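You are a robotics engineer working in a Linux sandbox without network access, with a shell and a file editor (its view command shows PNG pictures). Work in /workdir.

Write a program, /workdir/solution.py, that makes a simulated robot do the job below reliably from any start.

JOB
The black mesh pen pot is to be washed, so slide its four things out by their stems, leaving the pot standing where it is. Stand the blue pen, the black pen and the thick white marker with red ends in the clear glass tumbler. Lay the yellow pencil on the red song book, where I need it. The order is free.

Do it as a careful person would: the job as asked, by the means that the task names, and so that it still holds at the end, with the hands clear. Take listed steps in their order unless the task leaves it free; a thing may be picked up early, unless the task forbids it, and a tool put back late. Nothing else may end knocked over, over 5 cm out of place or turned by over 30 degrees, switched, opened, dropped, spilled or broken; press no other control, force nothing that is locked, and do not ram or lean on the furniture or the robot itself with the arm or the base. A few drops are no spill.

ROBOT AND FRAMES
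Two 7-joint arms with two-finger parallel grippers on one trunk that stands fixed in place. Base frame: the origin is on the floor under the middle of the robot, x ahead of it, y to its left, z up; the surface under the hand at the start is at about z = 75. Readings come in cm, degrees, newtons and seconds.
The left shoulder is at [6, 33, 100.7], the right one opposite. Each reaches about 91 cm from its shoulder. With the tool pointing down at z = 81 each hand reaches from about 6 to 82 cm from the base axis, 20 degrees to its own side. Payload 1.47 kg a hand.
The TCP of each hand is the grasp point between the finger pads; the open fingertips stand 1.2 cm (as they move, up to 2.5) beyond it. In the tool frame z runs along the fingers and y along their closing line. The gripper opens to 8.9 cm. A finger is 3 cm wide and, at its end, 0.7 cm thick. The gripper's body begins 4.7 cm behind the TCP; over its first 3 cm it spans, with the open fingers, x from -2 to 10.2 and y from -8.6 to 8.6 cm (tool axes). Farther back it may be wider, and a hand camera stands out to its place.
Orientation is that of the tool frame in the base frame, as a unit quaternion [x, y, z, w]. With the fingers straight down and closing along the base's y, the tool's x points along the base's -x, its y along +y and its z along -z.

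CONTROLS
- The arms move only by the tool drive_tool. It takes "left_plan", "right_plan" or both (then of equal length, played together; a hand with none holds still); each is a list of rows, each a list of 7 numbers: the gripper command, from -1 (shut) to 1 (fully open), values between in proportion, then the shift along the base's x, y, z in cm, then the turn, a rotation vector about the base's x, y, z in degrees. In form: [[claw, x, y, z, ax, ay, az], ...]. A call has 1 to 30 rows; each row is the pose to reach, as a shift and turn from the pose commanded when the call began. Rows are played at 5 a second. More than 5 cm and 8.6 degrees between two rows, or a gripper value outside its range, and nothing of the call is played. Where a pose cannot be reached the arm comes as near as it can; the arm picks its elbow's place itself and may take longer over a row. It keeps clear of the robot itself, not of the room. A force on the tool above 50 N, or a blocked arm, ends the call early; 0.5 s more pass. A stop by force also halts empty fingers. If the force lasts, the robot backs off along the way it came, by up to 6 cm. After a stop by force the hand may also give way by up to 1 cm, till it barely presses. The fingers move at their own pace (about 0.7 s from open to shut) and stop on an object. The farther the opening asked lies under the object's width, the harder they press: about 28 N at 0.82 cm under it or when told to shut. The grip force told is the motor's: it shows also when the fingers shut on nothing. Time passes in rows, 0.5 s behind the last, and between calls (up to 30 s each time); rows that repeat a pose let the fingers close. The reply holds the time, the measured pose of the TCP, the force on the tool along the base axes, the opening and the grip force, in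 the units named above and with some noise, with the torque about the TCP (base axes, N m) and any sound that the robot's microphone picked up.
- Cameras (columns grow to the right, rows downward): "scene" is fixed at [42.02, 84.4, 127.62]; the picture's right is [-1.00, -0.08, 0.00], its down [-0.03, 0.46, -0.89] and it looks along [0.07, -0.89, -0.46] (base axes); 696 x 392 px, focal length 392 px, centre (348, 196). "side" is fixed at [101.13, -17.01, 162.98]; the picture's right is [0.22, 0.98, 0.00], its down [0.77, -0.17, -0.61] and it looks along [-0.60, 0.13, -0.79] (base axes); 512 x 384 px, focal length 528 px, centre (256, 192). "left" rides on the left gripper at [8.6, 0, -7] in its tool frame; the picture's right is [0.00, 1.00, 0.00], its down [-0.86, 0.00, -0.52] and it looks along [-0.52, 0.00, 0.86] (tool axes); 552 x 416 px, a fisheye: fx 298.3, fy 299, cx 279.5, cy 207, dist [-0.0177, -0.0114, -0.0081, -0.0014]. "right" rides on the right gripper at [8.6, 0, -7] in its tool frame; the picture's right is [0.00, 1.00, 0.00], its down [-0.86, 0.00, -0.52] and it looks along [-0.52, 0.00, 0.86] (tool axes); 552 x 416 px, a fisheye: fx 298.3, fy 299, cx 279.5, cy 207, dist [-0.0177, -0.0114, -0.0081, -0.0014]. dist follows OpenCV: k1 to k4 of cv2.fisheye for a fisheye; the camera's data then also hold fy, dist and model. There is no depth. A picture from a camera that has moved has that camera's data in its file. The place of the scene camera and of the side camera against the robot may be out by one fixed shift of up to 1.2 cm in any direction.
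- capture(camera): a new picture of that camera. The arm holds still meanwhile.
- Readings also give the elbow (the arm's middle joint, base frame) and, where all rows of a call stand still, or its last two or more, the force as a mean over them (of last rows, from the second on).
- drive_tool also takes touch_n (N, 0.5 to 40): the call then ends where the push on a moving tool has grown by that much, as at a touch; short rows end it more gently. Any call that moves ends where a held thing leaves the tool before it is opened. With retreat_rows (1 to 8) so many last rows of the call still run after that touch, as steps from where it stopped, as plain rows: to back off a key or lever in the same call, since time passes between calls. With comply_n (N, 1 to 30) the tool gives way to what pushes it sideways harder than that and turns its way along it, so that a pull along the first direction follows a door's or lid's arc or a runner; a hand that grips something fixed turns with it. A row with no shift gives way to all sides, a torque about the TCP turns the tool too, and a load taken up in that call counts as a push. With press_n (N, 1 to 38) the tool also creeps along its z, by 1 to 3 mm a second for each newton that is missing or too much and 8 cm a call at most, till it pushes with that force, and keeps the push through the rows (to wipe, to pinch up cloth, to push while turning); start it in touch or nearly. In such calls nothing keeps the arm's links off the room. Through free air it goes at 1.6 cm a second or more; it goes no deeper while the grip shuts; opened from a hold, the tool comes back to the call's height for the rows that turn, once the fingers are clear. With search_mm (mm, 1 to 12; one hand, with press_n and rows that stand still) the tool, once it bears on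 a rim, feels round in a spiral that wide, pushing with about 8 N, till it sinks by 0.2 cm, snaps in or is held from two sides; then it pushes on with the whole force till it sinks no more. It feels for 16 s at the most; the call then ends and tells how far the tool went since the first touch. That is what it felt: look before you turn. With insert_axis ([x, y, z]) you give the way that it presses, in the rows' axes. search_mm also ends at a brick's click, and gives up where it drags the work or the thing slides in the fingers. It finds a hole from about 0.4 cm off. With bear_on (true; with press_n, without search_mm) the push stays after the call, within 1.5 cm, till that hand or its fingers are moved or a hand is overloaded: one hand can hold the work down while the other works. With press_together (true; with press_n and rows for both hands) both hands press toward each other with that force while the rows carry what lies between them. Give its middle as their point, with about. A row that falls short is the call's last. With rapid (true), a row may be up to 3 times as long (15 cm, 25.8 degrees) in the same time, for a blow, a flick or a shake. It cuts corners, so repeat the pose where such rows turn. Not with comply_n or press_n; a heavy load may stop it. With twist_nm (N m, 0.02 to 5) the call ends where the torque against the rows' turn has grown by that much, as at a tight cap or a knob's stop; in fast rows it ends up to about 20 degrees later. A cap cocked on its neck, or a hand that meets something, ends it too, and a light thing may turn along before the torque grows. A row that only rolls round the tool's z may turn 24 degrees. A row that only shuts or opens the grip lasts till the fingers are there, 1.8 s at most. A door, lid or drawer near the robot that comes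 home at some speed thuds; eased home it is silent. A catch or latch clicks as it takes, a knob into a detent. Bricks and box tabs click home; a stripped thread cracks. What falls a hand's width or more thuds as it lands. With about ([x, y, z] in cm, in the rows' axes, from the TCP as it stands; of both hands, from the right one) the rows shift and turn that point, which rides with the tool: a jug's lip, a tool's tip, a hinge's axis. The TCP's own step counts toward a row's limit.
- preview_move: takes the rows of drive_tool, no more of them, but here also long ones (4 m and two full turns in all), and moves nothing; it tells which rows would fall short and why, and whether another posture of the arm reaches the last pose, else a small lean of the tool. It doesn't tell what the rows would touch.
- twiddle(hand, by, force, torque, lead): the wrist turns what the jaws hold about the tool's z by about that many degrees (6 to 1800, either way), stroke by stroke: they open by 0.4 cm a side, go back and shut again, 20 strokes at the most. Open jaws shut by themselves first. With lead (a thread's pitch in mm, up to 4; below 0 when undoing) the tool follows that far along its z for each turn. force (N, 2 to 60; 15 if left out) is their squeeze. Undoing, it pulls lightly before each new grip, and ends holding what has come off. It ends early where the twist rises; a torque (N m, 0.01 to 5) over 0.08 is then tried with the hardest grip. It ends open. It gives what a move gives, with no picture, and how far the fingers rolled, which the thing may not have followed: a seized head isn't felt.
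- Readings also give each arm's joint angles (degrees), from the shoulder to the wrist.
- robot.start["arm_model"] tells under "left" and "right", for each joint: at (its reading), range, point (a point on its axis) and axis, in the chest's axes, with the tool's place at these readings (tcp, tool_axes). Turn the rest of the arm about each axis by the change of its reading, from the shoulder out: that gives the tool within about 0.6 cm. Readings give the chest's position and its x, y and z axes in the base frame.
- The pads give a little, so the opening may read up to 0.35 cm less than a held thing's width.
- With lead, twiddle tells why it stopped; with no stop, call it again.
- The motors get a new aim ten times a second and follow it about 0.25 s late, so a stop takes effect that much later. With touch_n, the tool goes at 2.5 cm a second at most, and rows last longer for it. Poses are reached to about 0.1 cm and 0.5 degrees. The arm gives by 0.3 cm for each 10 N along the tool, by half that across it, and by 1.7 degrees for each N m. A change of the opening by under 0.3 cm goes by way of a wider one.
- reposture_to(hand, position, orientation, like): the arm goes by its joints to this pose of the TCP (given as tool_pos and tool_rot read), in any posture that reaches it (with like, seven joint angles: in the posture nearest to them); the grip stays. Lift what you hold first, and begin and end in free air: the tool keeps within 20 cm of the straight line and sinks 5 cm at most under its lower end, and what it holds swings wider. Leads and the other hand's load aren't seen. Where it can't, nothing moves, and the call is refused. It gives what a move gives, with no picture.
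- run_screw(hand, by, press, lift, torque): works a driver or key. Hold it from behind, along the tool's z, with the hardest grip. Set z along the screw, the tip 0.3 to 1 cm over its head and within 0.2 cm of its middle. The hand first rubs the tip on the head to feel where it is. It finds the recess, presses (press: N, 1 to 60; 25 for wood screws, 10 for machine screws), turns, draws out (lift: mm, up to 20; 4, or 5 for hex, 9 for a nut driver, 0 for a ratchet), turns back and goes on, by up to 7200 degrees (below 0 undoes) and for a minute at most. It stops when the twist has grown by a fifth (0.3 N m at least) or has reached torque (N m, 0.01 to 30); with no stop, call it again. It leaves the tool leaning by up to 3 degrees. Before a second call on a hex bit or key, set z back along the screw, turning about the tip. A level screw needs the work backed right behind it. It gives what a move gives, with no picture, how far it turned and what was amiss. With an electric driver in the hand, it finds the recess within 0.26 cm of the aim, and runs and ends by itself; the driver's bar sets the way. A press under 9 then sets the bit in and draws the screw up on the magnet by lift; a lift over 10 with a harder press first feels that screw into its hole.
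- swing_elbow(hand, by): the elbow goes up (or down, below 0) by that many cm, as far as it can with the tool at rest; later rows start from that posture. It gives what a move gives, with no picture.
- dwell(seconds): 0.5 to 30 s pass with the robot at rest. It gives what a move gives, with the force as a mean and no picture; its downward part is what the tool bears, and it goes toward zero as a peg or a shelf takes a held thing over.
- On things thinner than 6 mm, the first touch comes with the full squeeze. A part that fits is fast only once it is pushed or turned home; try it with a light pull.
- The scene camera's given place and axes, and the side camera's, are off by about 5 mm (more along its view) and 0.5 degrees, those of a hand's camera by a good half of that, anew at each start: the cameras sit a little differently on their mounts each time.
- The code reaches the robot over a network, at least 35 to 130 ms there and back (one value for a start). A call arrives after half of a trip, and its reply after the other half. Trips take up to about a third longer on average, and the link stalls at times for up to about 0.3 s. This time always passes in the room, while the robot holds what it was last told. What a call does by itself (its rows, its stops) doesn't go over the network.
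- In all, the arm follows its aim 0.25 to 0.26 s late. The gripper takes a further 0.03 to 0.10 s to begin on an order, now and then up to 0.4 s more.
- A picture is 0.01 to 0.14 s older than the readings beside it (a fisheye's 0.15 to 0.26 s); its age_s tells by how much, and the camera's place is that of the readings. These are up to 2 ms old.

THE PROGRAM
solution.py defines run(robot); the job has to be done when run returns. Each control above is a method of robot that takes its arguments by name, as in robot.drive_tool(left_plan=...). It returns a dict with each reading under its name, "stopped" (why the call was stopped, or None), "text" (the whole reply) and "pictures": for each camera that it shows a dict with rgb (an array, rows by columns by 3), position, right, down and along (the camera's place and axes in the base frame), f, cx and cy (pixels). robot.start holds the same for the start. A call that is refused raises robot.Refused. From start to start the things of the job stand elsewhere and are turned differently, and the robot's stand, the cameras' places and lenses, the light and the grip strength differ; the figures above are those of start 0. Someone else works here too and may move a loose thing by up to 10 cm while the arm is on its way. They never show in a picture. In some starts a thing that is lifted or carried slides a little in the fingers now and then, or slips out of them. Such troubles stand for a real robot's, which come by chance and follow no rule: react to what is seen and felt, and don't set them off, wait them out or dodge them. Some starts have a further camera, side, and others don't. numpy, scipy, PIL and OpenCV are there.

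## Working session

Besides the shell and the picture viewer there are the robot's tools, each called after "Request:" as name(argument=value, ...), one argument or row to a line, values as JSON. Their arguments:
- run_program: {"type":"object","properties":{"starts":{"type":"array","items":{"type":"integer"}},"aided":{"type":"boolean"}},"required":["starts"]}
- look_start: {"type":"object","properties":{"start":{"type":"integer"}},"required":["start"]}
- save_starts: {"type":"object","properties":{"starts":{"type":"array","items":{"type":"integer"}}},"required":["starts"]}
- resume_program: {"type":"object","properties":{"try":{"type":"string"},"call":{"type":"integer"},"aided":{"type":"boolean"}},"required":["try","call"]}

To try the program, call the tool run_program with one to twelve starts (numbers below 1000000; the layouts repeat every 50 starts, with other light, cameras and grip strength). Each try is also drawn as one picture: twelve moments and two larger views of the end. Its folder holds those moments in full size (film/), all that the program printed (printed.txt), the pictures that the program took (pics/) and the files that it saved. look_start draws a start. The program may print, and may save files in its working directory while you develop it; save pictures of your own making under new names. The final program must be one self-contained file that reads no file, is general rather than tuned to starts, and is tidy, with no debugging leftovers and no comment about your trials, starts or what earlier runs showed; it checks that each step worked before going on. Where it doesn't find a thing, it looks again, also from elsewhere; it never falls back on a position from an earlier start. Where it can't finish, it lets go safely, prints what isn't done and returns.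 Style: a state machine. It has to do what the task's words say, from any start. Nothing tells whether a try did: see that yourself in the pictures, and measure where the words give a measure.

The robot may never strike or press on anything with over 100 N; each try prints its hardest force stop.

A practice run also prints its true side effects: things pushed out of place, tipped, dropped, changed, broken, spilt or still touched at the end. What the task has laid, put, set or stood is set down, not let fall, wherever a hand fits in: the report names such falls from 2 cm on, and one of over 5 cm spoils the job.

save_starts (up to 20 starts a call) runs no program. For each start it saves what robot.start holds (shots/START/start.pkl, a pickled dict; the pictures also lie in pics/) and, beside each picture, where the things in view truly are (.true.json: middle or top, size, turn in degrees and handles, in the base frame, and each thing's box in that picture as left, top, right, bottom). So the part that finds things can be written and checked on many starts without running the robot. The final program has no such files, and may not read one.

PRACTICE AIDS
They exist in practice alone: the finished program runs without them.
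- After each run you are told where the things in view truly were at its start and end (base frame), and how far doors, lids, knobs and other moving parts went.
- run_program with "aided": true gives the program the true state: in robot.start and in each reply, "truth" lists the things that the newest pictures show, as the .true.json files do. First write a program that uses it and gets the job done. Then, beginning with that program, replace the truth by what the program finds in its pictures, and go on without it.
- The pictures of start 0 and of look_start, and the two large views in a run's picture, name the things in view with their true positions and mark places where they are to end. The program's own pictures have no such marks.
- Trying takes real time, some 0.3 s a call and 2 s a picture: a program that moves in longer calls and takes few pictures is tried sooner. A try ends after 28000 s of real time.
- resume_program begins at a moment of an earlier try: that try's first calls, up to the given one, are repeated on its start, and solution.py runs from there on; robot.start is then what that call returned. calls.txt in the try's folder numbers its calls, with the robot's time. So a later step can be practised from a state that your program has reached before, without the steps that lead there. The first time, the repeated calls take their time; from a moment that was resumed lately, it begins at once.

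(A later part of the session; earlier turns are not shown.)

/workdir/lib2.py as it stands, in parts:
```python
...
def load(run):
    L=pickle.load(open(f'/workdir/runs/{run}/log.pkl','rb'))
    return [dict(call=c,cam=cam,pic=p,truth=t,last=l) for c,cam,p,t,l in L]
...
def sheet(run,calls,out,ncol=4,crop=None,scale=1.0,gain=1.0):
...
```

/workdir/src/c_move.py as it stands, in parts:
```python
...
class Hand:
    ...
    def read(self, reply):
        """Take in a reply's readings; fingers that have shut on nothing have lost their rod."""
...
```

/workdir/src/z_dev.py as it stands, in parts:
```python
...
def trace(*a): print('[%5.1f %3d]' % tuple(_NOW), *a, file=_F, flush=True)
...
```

Request:
run_program(
  starts=[20,21,22,23,24,25,26,27,28,29],
)

```text
start 20: the program ran to its end; ended at 420 s after 219 calls; force stops 0; side effects: none; picture: runs/019_start20/film.png
truly, at the start (base frame, cm): pencil middle [62.8, 3.4, 83.9], turned 151.0 degrees; song book middle [49.0, 32.7, 75.7], turned -44.0 degrees; pen middle [59.9, 2.2, 82.5], turned 92.0 degrees; tumbler middle [49.3, -9.7, 79.6], turned 170.0 degrees; marker pen middle [60.2, 6.7, 82.1], turned 17.0 degrees; pen middle [62.5, 6.3, 82.5], turned -154.0 degrees; pen pot middle [60.0, 5.0, 79.9], turned -90.0 degrees
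truly, at the end (base frame, cm): pencil middle [49.3, 32.8, 76.8], turned -116.0 degrees; song book middle [49.0, 32.7, 75.7], turned -44.0 degrees; pen middle [50.0, -12.5, 83.2], turned 105.0 degrees; tumbler middle [49.3, -9.7, 79.6], turned 170.0 degrees; marker pen middle [51.5, -8.3, 82.9], turned -152.0 degrees; pen middle [48.9, -10.9, 81.8], turned 78.0 degrees
truly, parts that move: highest b key turns from 0 (shut) to 3 (open) degrees: -0 at the start, -0 to -0 on the way, -0 at the end; top c key turns from 0 (shut) to 3 (open) degrees: -0 at the start, -0 to -0 on the way, -0 at the end; highest a key turns from 0 (shut) to 3 (open) degrees: -0 at the start, -0 to -0 on the way, -0 at the end; highest a sharp key turns from 0 (shut) to 3 (open) degrees: -0 at the start, -0 to -0 on the way, -0 at the end; highest g key turns from 0 (shut) to 3 (open) degrees: -0 at the start, -0 to -0 on the way, -0 at the end; highest g sharp key turns from 0 (shut) to 3 (open) degrees: -0 at the start, -0 to -0 on the way, -0 at the end; highest f key turns from 0 (shut) to 3 (open) degrees: -0 at the start, -0 to -0 on the way, -0 at the end; highest f sharp key turns from 0 (shut) to 3 (open) degrees: -0 at the start, -0 to -0 on the way, -0 at the end
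Done: the three pens stand in the tumbler and the pencil lies on the book.

start 21: the program ran to its end; ended at 417 s after 218 calls; force stops 0; side effects: none; picture: runs/019_start21/film.png
truly, at the start (base frame, cm): pencil middle [62.8, -1.6, 83.9], turned 151.0 degrees; song book middle [57.0, 19.2, 75.7], turned 88.0 degrees; pen middle [59.9, -2.8, 82.5], turned 92.0 degrees; tumbler middle [53.5, -11.5, 79.6], turned -120.0 degrees; marker pen middle [60.2, 1.7, 82.1], turned 17.0 degrees; pen middle [62.5, 1.3, 82.5], turned -154.0 degrees; pen pot middle [60.0, 0.0, 79.9], turned -90.0 degrees; top c key middle [71.5, 31.6, 81.0], turned to -0.0 degrees (shut 0.0, open 3.0); highest b key middle [70.7, 33.7, 81.0], turned to -0.0 degrees (shut 0.0, open 3.0); highest a key middle [70.6, 36.2, 81.0], turned to -0.0 degrees (shut 0.0, open 3.0); highest a sharp key middle [74.1, 34.8, 82.3], turned to -0.0 degrees (shut 0.0, open 3.0); highest g key middle [70.6, 38.7, 81.0], turned to -0.0 degrees (shut 0.0, open 3.0); highest g sharp key middle [74.1, 37.4, 82.3], turned to -0.0 degrees (shut 0.0, open 3.0); highest f key middle [70.7, 41.2, 81.0], turned to -0.0 degrees (shut 0.0, open 3.0)
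truly, at the end (base frame, cm): pencil middle [56.9, 18.8, 76.8], turned 40.0 degrees; song book middle [57.0, 19.2, 75.7], turned 88.0 degrees; pen middle [53.3, -12.6, 81.8], turned 84.0 degrees; tumbler middle [53.5, -11.5, 79.6], turned -120.0 degrees; marker pen middle [55.7, -10.2, 83.0], turned -147.0 degrees; pen middle [50.8, -10.7, 83.1], turned -17.0 degrees
truly, parts that move: top c key turns from 0 (shut) to 3 (open) degrees: -0 at the start, -0 to -0 on the way, -0 at the end; highest b key turns from 0 (shut) to 3 (open) degrees: -0 at the start, -0 to -0 on the way, -0 at the end; highest a key turns from 0 (shut) to 3 (open) degrees: -0 at the start, -0 to -0 on the way, -0 at the end; highest a sharp key turns from 0 (shut) to 3 (open) degrees: -0 at the start, -0 to -0 on the way, -0 at the end; highest g key turns from 0 (shut) to 3 (open) degrees: -0 at the start, -0 to -0 on the way, -0 at the end; highest g sharp key turns from 0 (shut) to 3 (open) degrees: -0 at the start, -0 to -0 on the way, -0 at the end; highest f key turns from 0 (shut) to 3 (open) degrees: -0 at the start, -0 to -0 on the way, -0 at the end; highest e key turns from 0 (shut) to 3 (open) degrees: -0 at the start, -0 to -0 on the way, -0 at the end
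Done: the three pens stand in the tumbler and the pencil lies on the book.

start 22: the program ran to its end; ended at 420 s after 218 calls; force stops 0; side effects: none; picture: runs/019_start22/film.png
truly, at the start (base frame, cm): pencil middle [67.8, 3.4, 83.9], turned 151.0 degrees; song book middle [53.7, 23.3, 75.7], turned 85.0 degrees; pen middle [64.9, 2.2, 82.5], turned 92.0 degrees; tumbler middle [53.3, -10.1, 79.6], turned -146.0 degrees; marker pen middle [65.2, 6.6, 82.1], turned 17.0 degrees; pen middle [67.5, 6.3, 82.5], turned -154.0 degrees; pen pot middle [65.0, 5.0, 79.9], turned -90.0 degrees
truly, at the end (base frame, cm): pencil middle [54.2, 23.1, 76.8], turned -144.0 degrees; song book middle [53.7, 23.3, 75.7], turned 85.0 degrees; pen middle [53.3, -13.0, 83.2], turned 91.0 degrees; tumbler middle [53.3, -10.1, 79.6], turned -146.0 degrees; marker pen middle [55.8, -9.3, 83.0], turned -167.0 degrees; pen middle [51.1, -7.9, 83.2], turned -45.0 degrees
truly, parts that move: highest b key turns from 0 (shut) to 3 (open) degrees: -0 at the start, -0 to -0 on the way, -0 at the end; top c key turns from 0 (shut) to 3 (open) degrees: -0 at the start, -0 to -0 on the way, -0 at the end; highest a key turns from 0 (shut) to 3 (open) degrees: -0 at the start, -0 to -0 on the way, -0 at the end; highest g key turns from 0 (shut) to 3 (open) degrees: -0 at the start, -0 to -0 on the way, -0 at the end; highest a sharp key turns from 0 (shut) to 3 (open) degrees: -0 at the start, -0 to -0 on the way, -0 at the end; highest f key turns from 0 (shut) to 3 (open) degrees: -0 at the start, -0 to -0 on the way, -0 at the end; highest g sharp key turns from 0 (shut) to 3 (open) degrees: -0 at the start, -0 to -0 on the way, -0 at the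 end; highest e key turns from 0 (shut) to 3 (open) degrees: -0 at the start, -0 to -0 on the way, -0 at the end
Done: the three pens stand in the tumbler and the pencil lies on the book.

start 23: the program ran to its end; ended at 392 s after 202 calls; force stops 0; side effects: none; picture: runs/019_start23/film.png
truly, at the start (base frame, cm): pencil middle [67.8, -6.6, 83.9], turned 151.0 degrees; song book middle [57.5, 9.5, 75.7], turned 86.0 degrees; pen middle [64.9, -7.8, 82.5], turned 92.0 degrees; tumbler middle [53.5, -36.3, 79.6], turned 135.0 degrees; marker pen middle [65.2, -3.3, 82.1], turned 17.0 degrees; pen middle [67.5, -3.7, 82.5], turned -154.0 degrees; pen pot middle [65.0, -5.0, 79.9], turned -90.0 degrees
truly, at the end (base frame, cm): pencil middle [57.7, 9.5, 76.8], turned -153.0 degrees; song book middle [57.5, 9.5, 75.7], turned 86.0 degrees; pen middle [52.0, -33.8, 83.2], turned -65.0 degrees; tumbler middle [53.5, -36.3, 79.6], turned 135.0 degrees; marker pen middle [56.0, -36.3, 83.0], turned 180.0 degrees; pen middle [51.4, -38.4, 83.2], turned 44.0 degrees
truly, parts that move: highest a key turns from 0 (shut) to 3 (open) degrees: -0 at the start, -0 to -0 on the way, -0 at the end; highest b key turns from 0 (shut) to 3 (open) degrees: -0 at the start, -0 to -0 on the way, -0 at the end; highest g key turns from 0 (shut) to 3 (open) degrees: -0 at the start, -0 to -0 on the way, -0 at the end; highest f key turns from 0 (shut) to 3 (open) degrees: -0 at the start, -0 to -0 on the way, -0 at the end; top c key turns from 0 (shut) to 3 (open) degrees: -0 at the start, -0 to -0 on the way, -0 at the end; highest e key turns from 0 (shut) to 3 (open) degrees: -0 at the start, -0 to -0 on the way, -0 at the end;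 highest d key turns from 0 (shut) to 3 (open) degrees: -0 at the start, -0 to -0 on the way, -0 at the end; highest a sharp key turns from 0 (shut) to 3 (open) degrees: -0 at the start, -0 to -0 on the way, -0 at the end
Done: the three pens stand in the tumbler and the pencil lies on the book.

start 24: the program ran to its end; ended at 371 s after 203 calls; force stops 0; side effects: none; picture: runs/019_start24/film.png
truly, at the start (base frame, cm): pencil middle [67.8, -6.6, 83.9], turned 151.0 degrees; song book middle [53.0, 9.8, 75.7], turned -100.0 degrees; pen middle [64.9, -7.8, 82.5], turned 92.0 degrees; tumbler middle [56.3, -33.9, 79.6], turned 164.0 degrees; marker pen middle [65.2, -3.4, 82.1], turned 17.0 degrees; pen middle [67.5, -3.7, 82.5], turned -154.0 degrees; pen pot middle [65.0, -5.0, 79.9], turned -90.0 degrees
truly, at the end (base frame, cm): pencil middle [53.2, 10.1, 76.8], turned -162.0 degrees; song book middle [53.0, 9.8, 75.7], turned -100.0 degrees; pen middle [56.0, -36.8, 83.2], turned 90.0 degrees; tumbler middle [56.3, -33.9, 79.6], turned 164.0 degrees; marker pen middle [58.8, -33.3, 83.0], turned -179.0 degrees; pen middle [54.2, -31.8, 83.2], turned -31.0 degrees
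truly, parts that move: highest a key turns from 0 (shut) to 3 (open) degrees: -0 at the start, -0 to -0 on the way, -0 at the end; highest b key turns from 0 (shut) to 3 (open) degrees: -0 at the start, -0 to -0 on the way, -0 at the end; highest g key turns from 0 (shut) to 3 (open) degrees: -0 at the start, -0 to -0 on the way, -0 at the end; highest f key turns from 0 (shut) to 3 (open) degrees: -0 at the start, -0 to -0 on the way, -0 at the end; top c key turns from 0 (shut) to 3 (open) degrees: -0 at the start, -0 to -0 on the way, -0 at the end; highest e key turns from 0 (shut) to 3 (open) degrees: -0 at the start, -0 to -0 on the way, -0 at the end; highest d key turns from 0 (shut) to 3 (open) degrees: -0 at the start, -0 to -0 on the way, -0 at the end; highest a sharp key turns from 0 (shut) to 3 (open) degrees: -0 at the start, -0 to -0 on the way, -0 at the end
Done: the three pens stand in the tumbler and the pencil lies on the book.

start 25: the program ran to its end; ended at 387 s after 207 calls; force stops 0; side effects: none; picture: runs/019_start25/film.png
truly, at the start (base frame, cm): pencil middle [62.8, -1.6, 83.9], turned 151.0 degrees; song book middle [47.7, 40.7, 75.7], turned -144.0 degrees; pen middle [59.9, -2.8, 82.5], turned 92.0 degrees; tumbler middle [46.7, -19.1, 79.6], turned 32.0 degrees; marker pen middle [60.2, 1.7, 82.1], turned 17.0 degrees; pen middle [62.5, 1.3, 82.5], turned -154.0 degrees; pen pot middle [60.0, 0.0, 79.9], turned -90.0 degrees
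truly, at the end (base frame, cm): pencil middle [47.6, 40.3, 76.8], turned 128.0 degrees; song book middle [47.7, 40.7, 75.7], turned -144.0 degrees; pen middle [45.8, -16.4, 83.2], turned -79.0 degrees; tumbler middle [46.7, -19.1, 79.6], turned 32.0 degrees; marker pen middle [49.2, -18.6, 83.0], turned -160.0 degrees; pen middle [46.9, -20.4, 81.8], turned 81.0 degrees
truly, parts that move: highest b key turns from 0 (shut) to 3 (open) degrees: -0 at the start, -0 to -0 on the way, -0 at the end; highest a key turns from 0 (shut) to 3 (open) degrees: -0 at the start, -0 to -0 on the way, -0 at the end; top c key turns from 0 (shut) to 3 (open) degrees: -0 at the start, -0 to -0 on the way, -0 at the end; highest g key turns from 0 (shut) to 3 (open) degrees: -0 at the start, -0 to -0 on the way, -0 at the end; highest a sharp key turns from 0 (shut) to 3 (open) degrees: -0 at the start, -0 to -0 on the way, -0 at the end; highest f key turns from 0 (shut) to 3 (open) degrees: -0 at the start, -0 to -0 on the way, -0 at the end; highest g sharp key turns from 0 (shut) to 3 (open) degrees: -0 at the start, -0 to -0 on the way, -0 at the end; highest e key turns from 0 (shut) to 3 (open) degrees: -0 at the start, -0 to -0 on the way, -0 at the end
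Done: the three pens stand in the tumbler and the pencil lies on the book.

start 26: the program ran to its end; ended at 435 s after 235 calls; force stops 0; side effects: none; picture: runs/019_start26/film.png
truly, at the start (base frame, cm): pencil middle [62.8, -1.6, 83.9], turned 151.0 degrees; song book middle [50.8, 41.5, 75.7], turned -161.0 degrees; pen middle [59.9, -2.8, 82.5], turned 92.0 degrees; tumbler middle [54.6, -35.8, 79.6], turned 75.0 degrees; marker pen middle [60.2, 1.6, 82.1], turned 17.0 degrees; pen middle [62.5, 1.3, 82.5], turned -154.0 degrees; pen pot middle [60.0, 0.0, 79.9], turned -90.0 degrees
truly, at the end (base frame, cm): pencil middle [51.1, 41.3, 76.8], turned 108.0 degrees; song book middle [50.8, 41.5, 75.7], turned -161.0 degrees; pen middle [53.7, -38.6, 83.2], turned 67.0 degrees; tumbler middle [54.6, -35.8, 79.6], turned 75.0 degrees; marker pen middle [57.0, -35.0, 82.9], turned -161.0 degrees; pen middle [51.6, -35.8, 83.1], turned 1.0 degrees
truly, parts that move: highest b key turns from 0 (shut) to 3 (open) degrees: -0 at the start, -0 to -0 on the way, -0 at the end; highest a key turns from 0 (shut) to 3 (open) degrees: -0 at the start, -0 to -0 on the way, -0 at the end; top c key turns from 0 (shut) to 3 (open) degrees: -0 at the start, -0 to -0 on the way, -0 at the end; highest g key turns from 0 (shut) to 3 (open) degrees: -0 at the start, -0 to -0 on the way, -0 at the end; highest a sharp key turns from 0 (shut) to 3 (open) degrees: -0 at the start, -0 to -0 on the way, -0 at the end; highest f key turns from 0 (shut) to 3 (open) degrees: -0 at the start, -0 to -0 on the way, -0 at the end; highest g sharp key turns from 0 (shut) to 3 (open) degrees: -0 at the start, -0 to -0 on the way, -0 at the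 end; highest e key turns from 0 (shut) to 3 (open) degrees: -0 at the start, -0 to -0 on the way, -0 at the end
The black pen slipped out of the fingers.
Done: the three pens stand in the tumbler and the pencil lies on the book.

start 27: the program ran to its end; ended at 387 s after 205 calls; force stops 0; side effects: none; picture: runs/019_start27/film.png
truly, at the start (base frame, cm): pencil middle [67.8, -6.6, 83.9], turned 151.0 degrees; song book middle [53.3, 12.0, 75.7], turned 96.0 degrees; pen middle [64.9, -7.8, 82.5], turned 92.0 degrees; tumbler middle [57.1, -39.3, 79.6], turned -141.0 degrees; marker pen middle [65.2, -3.4, 82.1], turned 17.0 degrees; pen middle [67.5, -3.7, 82.5], turned -154.0 degrees; pen pot middle [65.0, -5.0, 79.9], turned -90.0 degrees
truly, at the end (base frame, cm): pencil middle [53.6, 12.2, 76.8], turned -152.0 degrees; song book middle [53.3, 12.0, 75.7], turned 96.0 degrees; pen middle [55.5, -41.6, 83.2], turned 56.0 degrees; tumbler middle [57.1, -39.3, 79.6], turned -141.0 degrees; marker pen middle [59.6, -39.1, 82.9], turned -177.0 degrees; pen middle [55.0, -37.3, 83.2], turned -34.0 degrees
truly, parts that move: highest a key turns from 0 (shut) to 3 (open) degrees: -0 at the start, -0 to -0 on the way, -0 at the end; highest b key turns from 0 (shut) to 3 (open) degrees: -0 at the start, -0 to -0 on the way, -0 at the end; highest g key turns from 0 (shut) to 3 (open) degrees: -0 at the start, -0 to -0 on the way, -0 at the end; highest f key turns from 0 (shut) to 3 (open) degrees: -0 at the start, -0 to -0 on the way, -0 at the end; top c key turns from 0 (shut) to 3 (open) degrees: -0 at the start, -0 to -0 on the way, -0 at the end; highest e key turns from 0 (shut) to 3 (open) degrees: -0 at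 the start, -0 to -0 on the way, -0 at the end; highest d key turns from 0 (shut) to 3 (open) degrees: -0 at the start, -0 to -0 on the way, -0 at the end; highest a sharp key turns from 0 (shut) to 3 (open) degrees: -0 at the start, -0 to -0 on the way, -0 at the end
Done: the three pens stand in the tumbler and the pencil lies on the book.

start 28: the program ran to its end; ended at 403 s after 205 calls; force stops 0; side effects: none; picture: runs/019_start28/film.png
truly, at the start (base frame, cm): pencil middle [67.8, -1.6, 83.9], turned 151.0 degrees; song book middle [52.1, 22.9, 75.7], turned -64.0 degrees; pen middle [64.9, -2.8, 82.5], turned 92.0 degrees; tumbler middle [61.2, -41.6, 79.6], turned 163.0 degrees; marker pen middle [65.2, 1.6, 82.1], turned 17.0 degrees; pen middle [67.5, 1.3, 82.5], turned -154.0 degrees
truly, at the end (base frame, cm): pencil middle [52.1, 23.1, 76.8], turned -142.0 degrees; song book middle [52.1, 22.9, 75.7], turned -64.0 degrees; pen middle [60.2, -38.8, 83.2], turned -73.0 degrees; tumbler middle [61.2, -41.6, 79.6], turned 163.0 degrees; marker pen middle [63.7, -41.7, 83.0], turned -179.0 degrees; pen middle [59.7, -44.3, 83.2], turned 62.0 degrees
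truly, parts that move: highest b key turns from 0 (shut) to 3 (open) degrees: -0 at the start, -0 to -0 on the way, -0 at the end; highest a key turns from 0 (shut) to 3 (open) degrees: -0 at the start, -0 to -0 on the way, -0 at the end; top c key turns from 0 (shut) to 3 (open) degrees: -0 at the start, -0 to -0 on the way, -0 at the end; highest g key turns from 0 (shut) to 3 (open) degrees: -0 at the start, -0 to -0 on the way, -0 at the end; highest f key turns from 0 (shut) to 3 (open) degrees: -0 at the start, -0 to -0 on the way, -0 at the end; highest a sharp key turns from 0 (shut) to 3 (open) degrees: -0 at the start, -0 to -0 on the way, -0 at the end; highest e key turns from 0 (shut) to 3 (open) degrees: -0 at the start, -0 to -0 on the way, -0 at the end; highest g sharp key turns from 0 (shut) to 3 (open) degrees: -0 at the start, -0 to -0 on the way, -0 at the end
Done: the three pens stand in the tumbler and the pencil lies on the book.

start 29: the program ran to its end; ended at 392 s after 207 calls; force stops 0; side effects: none; picture: runs/019_start29/film.png
truly, at the start (base frame, cm): pencil middle [57.8, -1.6, 83.9], turned 151.0 degrees; song book middle [41.1, 41.3, 75.7], turned 27.0 degrees; pen middle [54.9, -2.8, 82.5], turned 92.0 degrees; tumbler middle [49.4, -26.5, 79.6], turned -80.0 degrees; marker pen middle [55.2, 1.6, 82.1], turned 17.0 degrees; pen middle [57.5, 1.3, 82.5], turned -154.0 degrees; pen pot middle [55.0, 0.0, 79.9], turned -90.0 degrees; headphone lead middle [76.5, -18.4, 76.0]
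truly, at the end (base frame, cm): pencil middle [41.6, 40.9, 76.8], turned 116.0 degrees; song book middle [41.1, 41.3, 75.7], turned 27.0 degrees; pen middle [47.2, -24.6, 83.2], turned -44.0 degrees; tumbler middle [49.4, -26.5, 79.6], turned -80.0 degrees; marker pen middle [51.8, -25.7, 83.0], turned -162.0 degrees; pen middle [48.7, -29.5, 83.2], turned 73.0 degrees; highest g key middle [65.6, 38.7, 81.0], turned to -0.0 degrees (shut 0.0, open 3.0); highest a key middle [65.6, 36.2, 81.0], turned to -0.0 degrees (shut 0.0, open 3.0); highest f key middle [65.7, 41.2, 81.0], turned to -0.0 degrees (shut 0.0, open 3.0); highest b key middle [65.7, 33.7, 81.0], turned to -0.0 degrees (shut 0.0, open 3.0); highest e key middle [65.8, 43.1, 81.0], turned to -0.0 degrees (shut 0.0, open 3.0); highest d key middle [65.8, 45.7, 81.0], turned to -0.0 degrees (shut 0.0, open 3.0); top c key middle [66.5, 31.6, 81.0], turned to -0.0 degrees (shut 0.0, open 3.0); highest c key middle [65.8, 48.2, 81.0], turned to -0.0 degrees (shut 0.0, open 3.0); highest g sharp key middle [69.1, 37.4, 82.3], turned to -0.0 degrees (shut 0.0, open 3.0); high b key middle [65.7, 50.1, 81.0], turned to -0.0 degrees (shut 0.0, open 3.0)
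truly, parts that move: highest g key turns from 0 (shut) to 3 (open) degrees: -0 at the start, -0 to -0 on the way, -0 at the end; highest a key turns from 0 (shut) to 3 (open) degrees: -0 at the start, -0 to -0 on the way, -0 at the end; highest f key turns from 0 (shut) to 3 (open) degrees: -0 at the start, -0 to -0 on the way, -0 at the end; highest b key turns from 0 (shut) to 3 (open) degrees: -0 at the start, -0 to -0 on the way, -0 at the end; highest e key turns from 0 (shut) to 3 (open) degrees: -0 at the start, -0 to -0 on the way, -0 at the end; highest d key turns from 0 (shut) to 3 (open) degrees: -0 at the start, -0 to -0 on the way, -0 at the end; top c key turns from 0 (shut) to 3 (open) degrees: -0 at the start, -0 to -0 on the way, -0 at the end; highest c key turns from 0 (shut) to 3 (open) degrees: -0 at the start, -0 to -0 on the way, -0 at the end
Done: the three pens stand in the tumbler and the pencil lies on the book.
```

View /workdir/runs/019_start26/film.png

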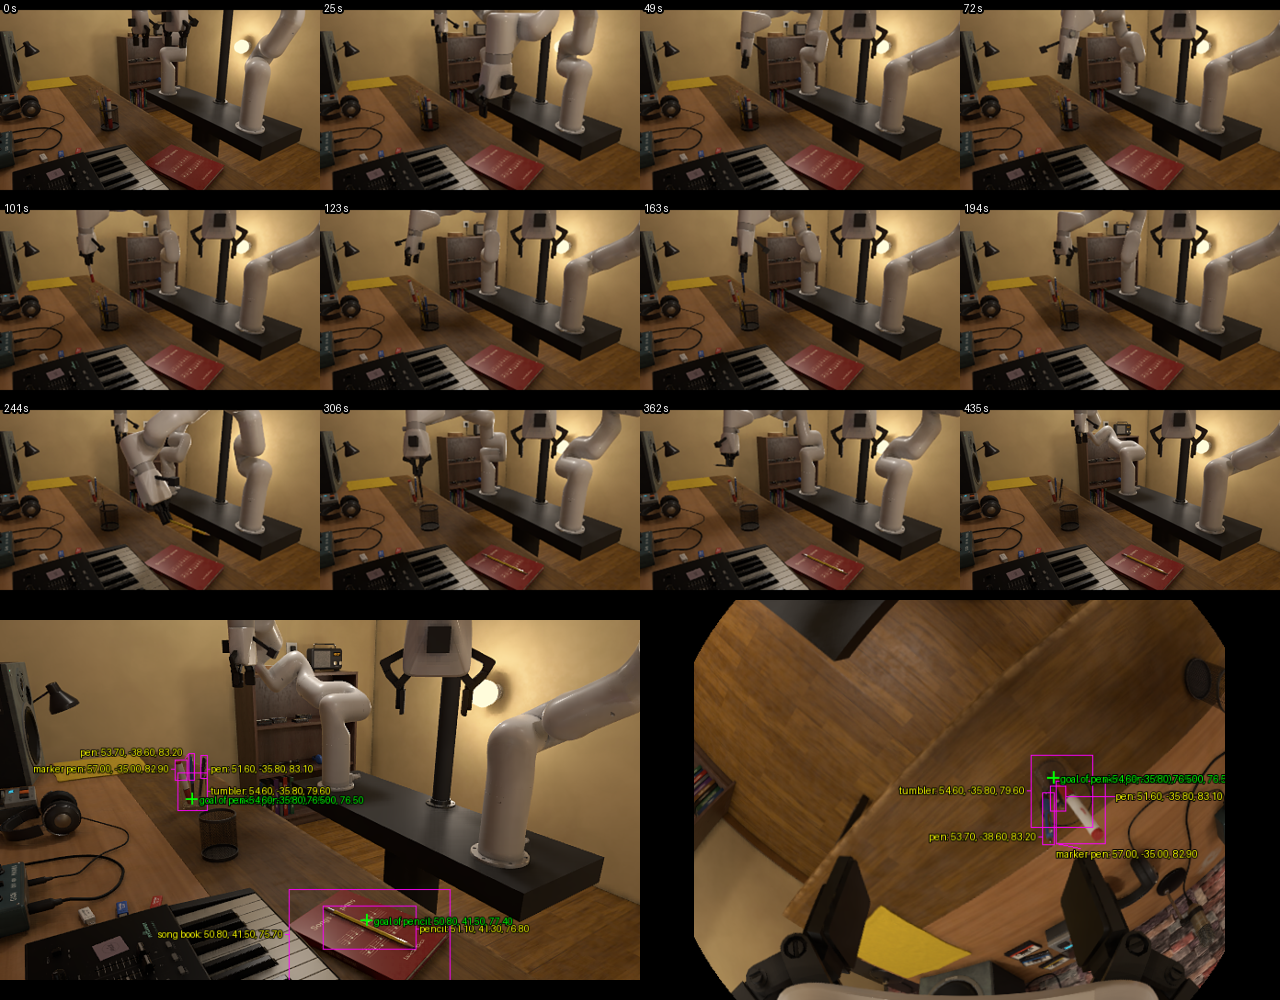

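```bash
cd /workdir && ls runs/019_start20 runs/019_start20/film; ls runs/019_start20/pics | tail -12; python3 -c "
import cv2; print(cv2.imread('runs/019_start20/film.png').shape, cv2.imread('runs/019_start20/film/00_0s.png').shape)"
```

```text
runs/019_start20:
calls.txt
film
film.png
pics
printed.txt
solution.py

runs/019_start20/film:
00_0s.png
01_23s.png
02_41s.png
03_65s.png
04_95s.png
05_117s.png
06_150s.png
07_178s.png
08_225s.png
09_289s.png
10_342s.png
11_420s.png
242_right.json
242_right.png
244_right.json
244_right.png
249_left.json
249_left.png
251_left.json
251_left.png
254_left.json
254_left.png
256_left.json
256_left.png
(1000, 1280, 3) (400, 640, 3)
```

```bash
cd /workdir && cat > ends.py <<'E'
import cv2,glob,sys,numpy as np,json
ims=[]
for r in sys.argv[2:]:
    a=cv2.imread(sorted(glob.glob(f'runs/{r}/film/*.png'))[-1])[60:400,60:540]
    p=sorted(glob.glob(f'runs/{r}/pics/*_right.png'))
    b=cv2.imread(p[-1])[20:360,116:436]
    im=np.clip(np.hstack([a,b])*1.35,0,255).astype(np.uint8); cv2.putText(im,r,(4,18),0,0.6,(0,255,255),2); ims.append(cv2.resize(im,None,fx=0.8,fy=0.8,interpolation=cv2.INTER_AREA))
while len(ims)%3: ims.append(np.zeros_like(ims[0]))
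cv2.imwrite(sys.argv[1],np.vstack([np.hstack(ims[i:i+3]) for i in range(0,len(ims),3)]))
E
python3 ends.py v/ends.png 019_start2{0..9}
```

```text
(no output)
```

View /workdir/v/ends.png

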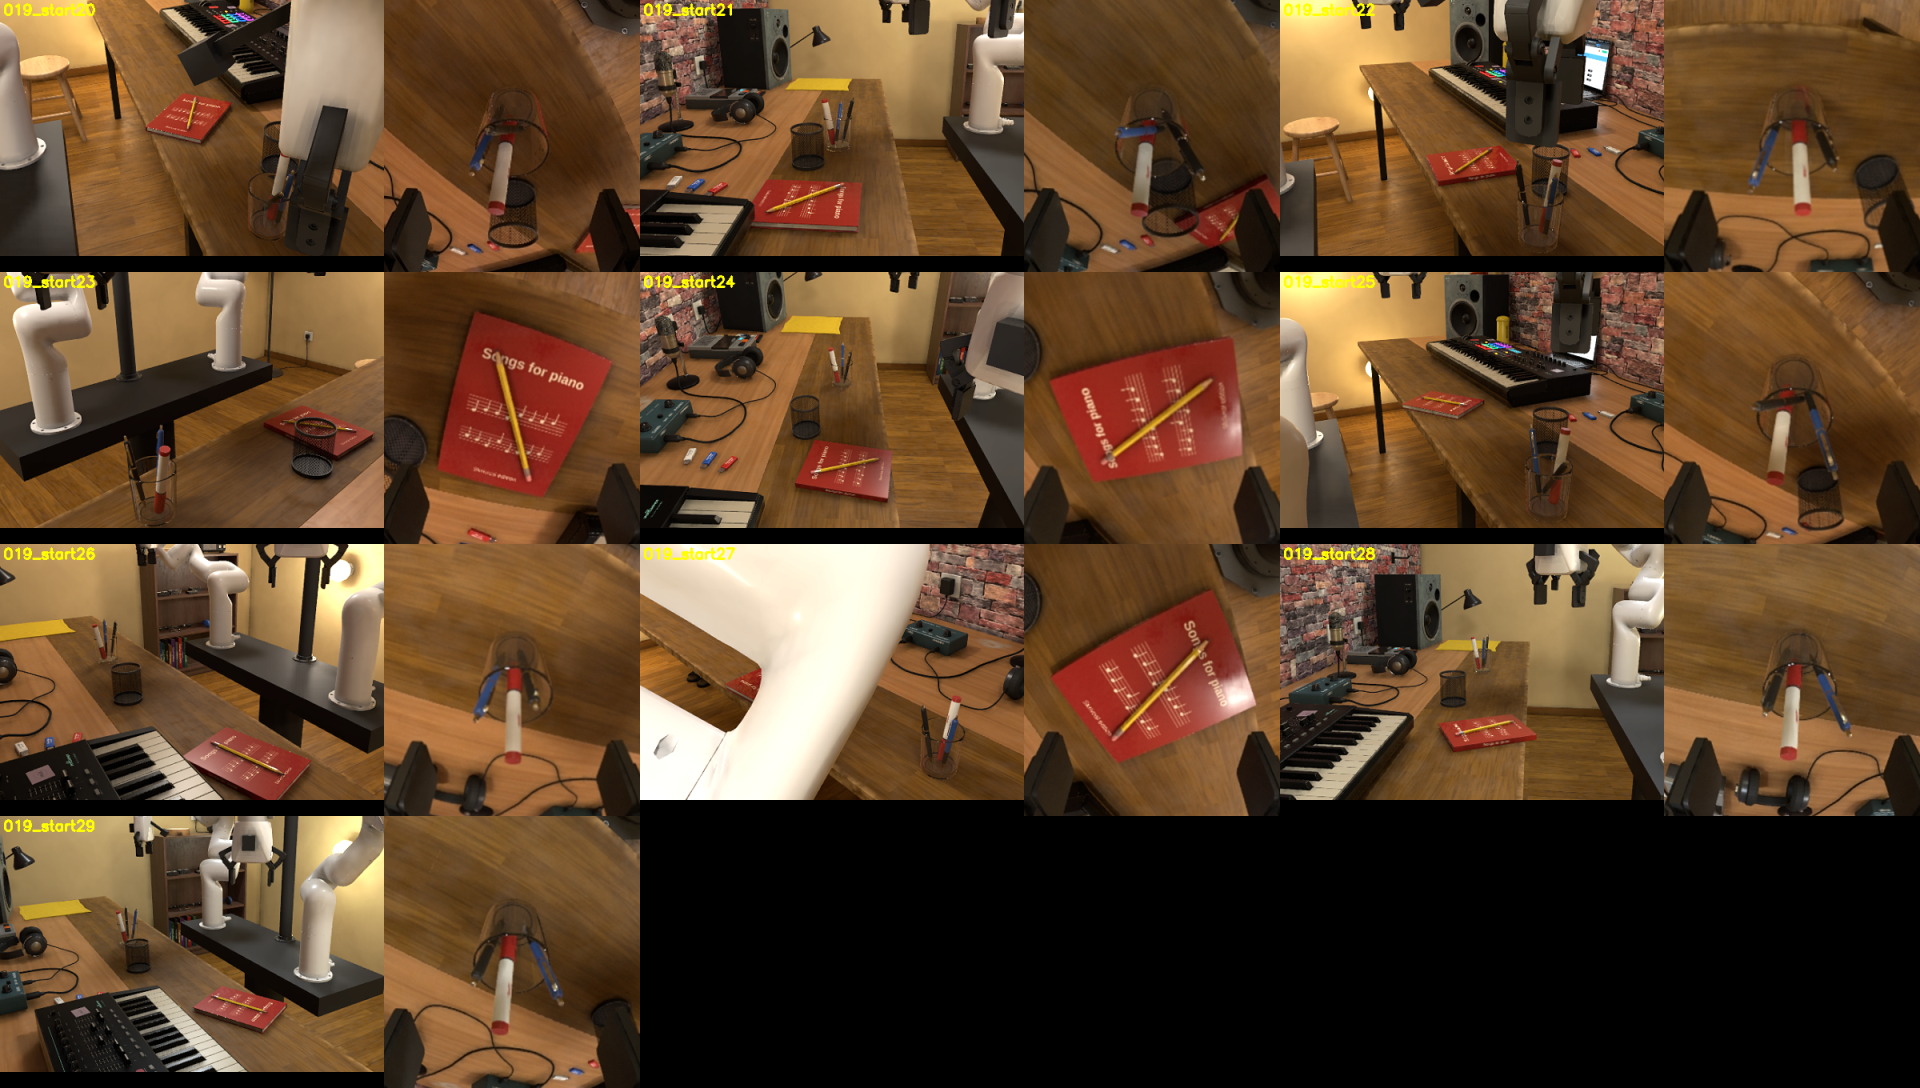

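```bash
cd /workdir && cat > t_lean.py <<'E'
from lib2 import *
import re,glob,os
for run in sys.argv[1:]:
    L=load(run); sets=[]
    lines=open(f'runs/{run}/trace.txt').read().split('\n')
    for l in lines:
        m=re.match(r'\[\s*[\d.]+\s+(\d+)\] ## RELEASE (.*)',l)
        if m and m[2]!='pencil': sets.append((int(m[1]),m[2]))
    out=[]
    for call,name in sets:
        before=[e for e in L if e['call']<=call][-1]
        tum=[t['centre'] for e in L if e['call']<=call+15 for t in e['truth'] if t['name']=='tumbler'][-1]
        nm='marker pen' if name=='marker' else 'pen'
        tcp=np.array(before['last'][before['cam']+'_tool_pos'])
        c=[t for t in before['truth'] if t['name']==nm]
        if not c: continue
        cur=min(c,key=lambda t:np.linalg.norm((t['centre']-tcp)[:2])); hist=[(call,np.array(cur['centre'])-[*tum[:2],0])]
        first=True
        for e in L:
            if e['call']<=call: continue
            c=[np.array(t['centre'])-[*tum[:2],0] for t in e['truth'] if t['name']==nm]
            c=[x for x in c if np.hypot(*x[:2])<4]
            if not c: continue
            x=min(c,key=lambda x:np.linalg.norm(x-hist[-1][1]))
            if np.linalg.norm(x-hist[-1][1])>0.35 and np.linalg.norm(x-hist[-1][1])<3.2: hist.append((e['call'],x))
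        if hist[-1][1][2]<82.6 or len(sys.argv)<5:
            print(run,name,' -> '.join('%d r%.1f a%d z%.1f'%(c,np.hypot(*x[:2]),np.degrees(np.arctan2(x[1],x[0])),x[2]) for c,x in hist))
        out.append(hist[-1][1][2])
E
python3 t_lean.py 014_start62 014_start63 014_start64; echo; python3 t_lean.py $(ls runs | grep -E "^01[3-8]")
```

```text
014_start62 marker 60 r2.5 a23 z83.0
014_start62 blue pen 128 r2.8 a149 z83.2
014_start62 black pen 222 r2.7 a-68 z83.2
014_start63 marker 59 r2.4 a19 z83.0
014_start63 blue pen 99 r2.6 a-94 z83.2
014_start63 black pen 179 r2.6 a117 z83.2 -> 184 r3.0 a122 z83.1
014_start64 marker 60 r2.4 a16 z83.0 -> 65 r2.6 a27 z82.9
014_start64 blue pen 99 r2.6 a122 z83.2 -> 104 r2.9 a125 z83.1
014_start64 black pen 175 r2.9 a-88 z83.2

013_start57 marker 76 r2.4 a16 z83.0 -> 213 r1.3 a-41 z82.2 -> 241 r1.3 a-18 z82.1
013_start57 blue pen 115 r2.8 a137 z83.2 -> 241 r2.1 a-148 z82.2
013_start57 black pen 236 r3.0 a-93 z83.2 -> 241 r2.1 a-148 z82.2
013_start59 marker 111 r2.3 a9 z83.0 -> 264 r1.4 a102 z82.2 -> 278 r1.2 a180 z82.2 -> 283 r1.4 a149 z82.2
013_start59 blue pen 149 r2.7 a-107 z83.3 -> 261 r1.6 a-52 z82.0 -> 278 r2.1 a-75 z82.1 -> 283 r1.3 a-26 z81.9
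015_start159 black pen 180 r2.7 a-102 z83.2 -> 185 r1.3 a-85 z81.8
016_start101 blue pen 129 r2.5 a-78 z83.2 -> 481 r1.6 a-132 z82.0
016_start101 black pen 475 r2.9 a153 z83.1 -> 481 r1.6 a-132 z82.0
016_start103 blue pen 148 r2.7 a10 z83.2 -> 249 r1.7 a54 z82.0
016_start103 black pen 243 r1.8 a-163 z82.9 -> 249 r1.0 a-163 z81.8
017_start108 marker 59 r2.3 a28 z83.0 -> 309 r0.7 a171 z82.1 -> 314 r1.1 a-123 z82.3
017_start108 black pen 251 r4.0 a132 z75.5
017_start108 blue pen 314 r0.7 a-116 z83.5 -> 319 r0.7 a-56 z82.5
```

```bash
cd /workdir && cp solution.py final_019.py && sed -n '176,186p' runs/015_start159/calls.txt | cut -c1-260; grep -E "black pen" runs/015_start159/trace.txt | grep -E "grasp|held" | cut -c1-260; python3 -c "
from lib2 import *
for e in load('015_start159'):
    if 176<=e['call']<=186: print(e['call'],e['last']['right_tool_pos'],e['last']['right_tool_rot'],e['last']['right_wrist_force'],[(t['name'],t['centre'],t['foot_top_z']) for t in e['truth'] if t['name'] in('pen','tumbler','marker pen')])
sheet('015_start159',[178,180,185,187],'v/s159.png',ncol=4,scale=0.9,gain=1.4)
"
```

```text
176 320.8 s drive_tool
177 320.8 s capture
178 325.9 s drive_tool
179 328.0 s drive_tool
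180 328.1 s capture
181 329.5 s drive_tool
182 331.0 s drive_tool
183 331.9 s drive_tool
184 335.1 s drive_tool
185 335.1 s capture
186 337.5 s drive_tool
[293.9 168] grasp black pen right roll 225 slant 24 dist 2.0 across 0.6 hold 2.40 room 1.00 [63.15 -3.64 88.9 ] [ 0.3  -0.18 -0.94] [  35.   26.    0.   89.  -22.   58. -115.] -> [ -3. -19.   0. 129. -15.  74. -73.]
[320.8 177]    held slide w 1.25 black pen score 0.30 mid [ 42.24 -39.28  95.13] axis [ 0.04  0.15 -0.99] ERR [ 0.04 -0.08  0.23] true z [87.8, 102.1] yaw 72.0 tilt 85
177 [41.95, -40.3, 101.24] [0.787, 0.604, -0.102, 0.08] [0.8, 0.3, -0.1] [('pen', [41.9, -34.1, 83.1], [76.0, 90.2]), ('tumbler', [42.9, -36.7, 79.6], [75.0, 84.2]), ('marker pen', [45.5, -36.5, 83.0], [76.1, 89.8]), ('pen', [42.2, -39.2, 94.9], [87.8, 102.1])]
180 [42.09, -40.48, 89.52] [0.787, 0.604, -0.101, 0.074] [0.4, 0.7, 0.6] [('pen', [41.9, -34.1, 83.1], [76.0, 90.2]), ('tumbler', [42.9, -36.7, 79.6], [75.0, 84.2]), ('marker pen', [45.5, -36.5, 83.0], [76.1, 89.8]), ('pen', [42.3, -39.3, 83.2], [76.1, 90.3])]
185 [37.34, -33.65, 97.71] [0.24, 0.967, -0.02, 0.079] [0.0, 0.3, 0.1] [('pen', [41.9, -34.1, 83.1], [76.0, 90.2]), ('tumbler', [42.9, -36.7, 79.6], [75.0, 84.2]), ('marker pen', [45.5, -36.4, 83.0], [76.1, 89.8]), ('pen', [43.0, -38.0, 81.8], [75.8, 87.8])]
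```

View /workdir/v/s159.png

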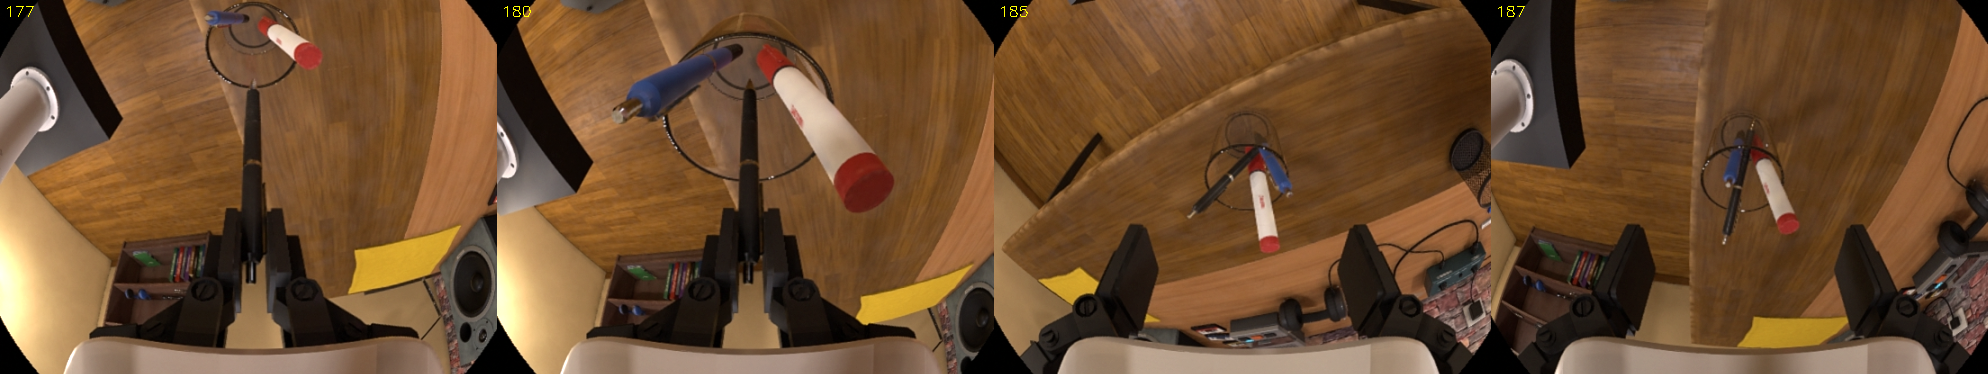

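```bash
cd /workdir && cat > solution.py <<'E'
import numpy as np
from scipy.spatial.transform import Rotation
def run(robot):
    def show(tag):
        r=robot.capture(camera='right')
        print(tag,[(t['centre'],t['foot_top_z']) for t in r['truth'] if t['name']=='pen' and t['centre'][1]<-36])
    show('held')
    c=2*2.6/8.9-1
    r=robot.drive_tool(right_plan=[[c,0,0,0,0,0,0]]); show('open')
    robot.dwell(seconds=0.5); show('wait')
    robot.dwell(seconds=2); show('wait')
    z=Rotation.from_quat(r['right_tool_rot']).as_matrix()[:,2]
    for i in range(4):
        robot.drive_tool(right_plan=[[c,*map(float,-1.1*z),0,0,0]]); show('back')
    robot.dwell(seconds=5); show('wait')
E
```

```text
(no output)
```

Request:
resume_program(
  try="015_start159",
  call=180,
  aided=true,
)

```text
start 159: the program ran to its end; ended at 339 s after 17 calls; force stops 0; side effects: none; picture: runs/020_start159/film.png
truly, at the start (base frame, cm): pencil middle [62.8, -6.6, 83.9], turned 151.0 degrees; song book middle [53.5, 19.7, 75.7], turned 1.0 degrees; pen middle [59.9, -7.8, 82.5], turned 92.0 degrees; tumbler middle [42.9, -36.7, 79.6], turned -21.0 degrees; marker pen middle [60.2, -3.4, 82.1], turned 17.0 degrees; pen middle [62.5, -3.7, 82.5], turned -154.0 degrees; pen pot middle [60.0, -5.0, 79.9], turned -90.0 degrees
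truly, at the end (base frame, cm): pencil middle [53.4, 19.3, 76.8], turned 92.0 degrees; song book middle [53.5, 19.7, 75.7], turned 1.0 degrees; pen middle [41.9, -34.1, 83.1], turned -66.0 degrees; tumbler middle [42.9, -36.7, 79.6], turned -21.0 degrees; marker pen middle [45.5, -36.4, 83.0], turned -172.0 degrees; pen middle [42.3, -39.6, 83.1], turned 74.0 degrees; pen pot middle [60.0, -5.1, 79.9], turned -90.0 degrees
truly, parts that move: highest a key turns from 0 (shut) to 3 (open) degrees: -0 at the start, -0 to -0 on the way, -0 at the end; highest b key turns from 0 (shut) to 3 (open) degrees: -0 at the start, -0 to -0 on the way, -0 at the end; highest g key turns from 0 (shut) to 3 (open) degrees: -0 at the start, -0 to -0 on the way, -0 at the end; highest f key turns from 0 (shut) to 3 (open) degrees: -0 at the start, -0 to -0 on the way, -0 at the end; top c key turns from 0 (shut) to 3 (open) degrees: -0 at the start, -0 to -0 on the way, -0 at the end; highest e key turns from 0 (shut) to 3 (open) degrees: -0 at the start, -0 to -0 on the way, -0 at the end; highest a sharp key turns from 0 (shut) to 3 (open) degrees: -0 at the start, -0 to -0 on the way, -0 at the end; highest g sharp key turns from 0 (shut) to 3 (open) degrees: -0 at the start, -0 to -0 on the way, -0 at the end
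held [([42.3, -39.4, 83.2], [76.1, 90.3])]
open [([42.3, -39.6, 83.1], [76.0, 90.2])]
wait [([42.3, -39.6, 83.1], [76.0, 90.2])]
wait [([42.3, -39.6, 83.1], [76.0, 90.2])]
back [([42.3, -39.6, 83.1], [76.0, 90.2])]
back [([42.3, -39.6, 83.1], [76.0, 90.2])]
back [([42.3, -39.6, 83.1], [76.0, 90.2])]
back [([42.3, -39.6, 83.1], [76.0, 90.2])]
wait [([42.3, -39.6, 83.1], [76.0, 90.2])]
```

```bash
cd /workdir && cat > solution.py <<'E'
def run(robot):
    for i in range(2):
        r=robot.capture(camera='right')
        print([(t['centre'],t['foot_top_z']) for t in r['truth'] if t['name']=='pen'])
        robot.dwell(seconds=3)
E
```

```text
(no output)
```

Request:
resume_program(
  try="015_start159",
  call=181,
  aided=true,
)

```text
start 159: the program ran to its end; ended at 334 s after 4 calls; force stops 0; side effects: none; picture: runs/021_start159/film.png
truly, at the start (base frame, cm): pencil middle [62.8, -6.6, 83.9], turned 151.0 degrees; song book middle [53.5, 19.7, 75.7], turned 1.0 degrees; pen middle [59.9, -7.8, 82.5], turned 92.0 degrees; tumbler middle [42.9, -36.7, 79.6], turned -21.0 degrees; marker pen middle [60.2, -3.4, 82.1], turned 17.0 degrees; pen middle [62.5, -3.7, 82.5], turned -154.0 degrees; pen pot middle [60.0, -5.0, 79.9], turned -90.0 degrees
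truly, at the end (base frame, cm): pencil middle [53.4, 19.3, 76.8], turned 92.0 degrees; song book middle [53.5, 19.7, 75.7], turned 1.0 degrees; pen middle [41.9, -34.1, 83.1], turned -66.0 degrees; tumbler middle [42.9, -36.7, 79.6], turned -21.0 degrees; marker pen middle [45.5, -36.4, 83.0], turned -172.0 degrees; pen middle [42.9, -38.0, 81.8], turned 79.0 degrees; pen pot middle [60.0, -5.1, 79.9], turned -90.0 degrees; headphone lead middle [81.5, -23.4, 76.0]
[([41.9, -34.1, 83.1], [76.1, 90.2]), ([42.9, -38.0, 81.8], [75.7, 87.8])]
[([41.9, -34.1, 83.1], [76.1, 90.2]), ([42.9, -38.0, 81.8], [75.7, 87.8])]
```

```bash
cd /workdir && cp final_019.py solution.py && cat > t_sets.py <<'E'
import sys,re,cv2,numpy as np,glob
ims=[]
for run in sys.argv[2:]:
    C=[l.split() for l in open(f'runs/{run}/calls.txt') if l[0].isdigit() or l.strip()[0].isdigit()]
    C=[(int(c[0]),float(c[1]),c[3]) for c in C]
    P={int(p.split('/')[-1].split('_')[0]):p for p in glob.glob(f'runs/{run}/pics/*.png') if 'scene' not in p and 'side' not in p}
    caps=[i for i,c in enumerate(C) if c[2]=='capture']; keys=sorted(k for k in P if k>0)
    found=[]
    for n,i in enumerate(caps):
        if i+4<len(C) and [c[2] for c in C[i-3:i+5]]==['capture','drive_tool','drive_tool','capture']+['drive_tool']*4 and C[i-2][1]-C[i-3][1]>3.5 and C[i+1][1]-C[i][1]<2.2:
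            found.append((C[i][0],P[keys[n]]))
    print(run,[(c,p.split('/')[-1]) for c,p in found],len(caps),len(keys))
    row=[]
    for c,p in [f for f in found if 'right' in f[1]][:3]:
        im=np.clip(cv2.imread(p)[0:330,100:460]*1.4,0,255).astype(np.uint8); cv2.putText(im,f'{run} {c}',(4,16),0,0.5,(0,255,255),1); row.append(im)
    while len(row)<3: row.append(np.zeros((330,360,3),np.uint8))
    ims.append(np.hstack(row[1:]))
while len(ims)%3: ims.append(np.zeros_like(ims[0]))
cv2.imwrite(sys.argv[1],cv2.resize(np.vstack([np.hstack(ims[i:i+3]) for i in range(0,len(ims),3)]),None,fx=0.85,fy=0.85,interpolation=cv2.INTER_AREA))
E
python3 t_sets.py v/sets.png 019_start20 019_start21 019_start25 019_start22 019_start23 019_start24
```

```text
019_start20 [(71, '091_right.png'), (110, '136_right.png'), (191, '228_right.png')] 82 82
019_start21 [(75, '096_right.png'), (114, '141_right.png'), (154, '187_left.png'), (191, '228_right.png')] 82 82
019_start25 [(100, '124_right.png'), (179, '213_right.png')] 76 76
019_start22 [(74, '095_right.png'), (112, '139_right.png'), (154, '187_left.png'), (191, '228_right.png')] 82 82
019_start23 [(59, '075_right.png'), (99, '123_right.png'), (140, '170_left.png'), (177, '212_right.png')] 76 76
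019_start24 [(60, '076_right.png'), (99, '123_right.png'), (140, '170_left.png')] 76 76
```

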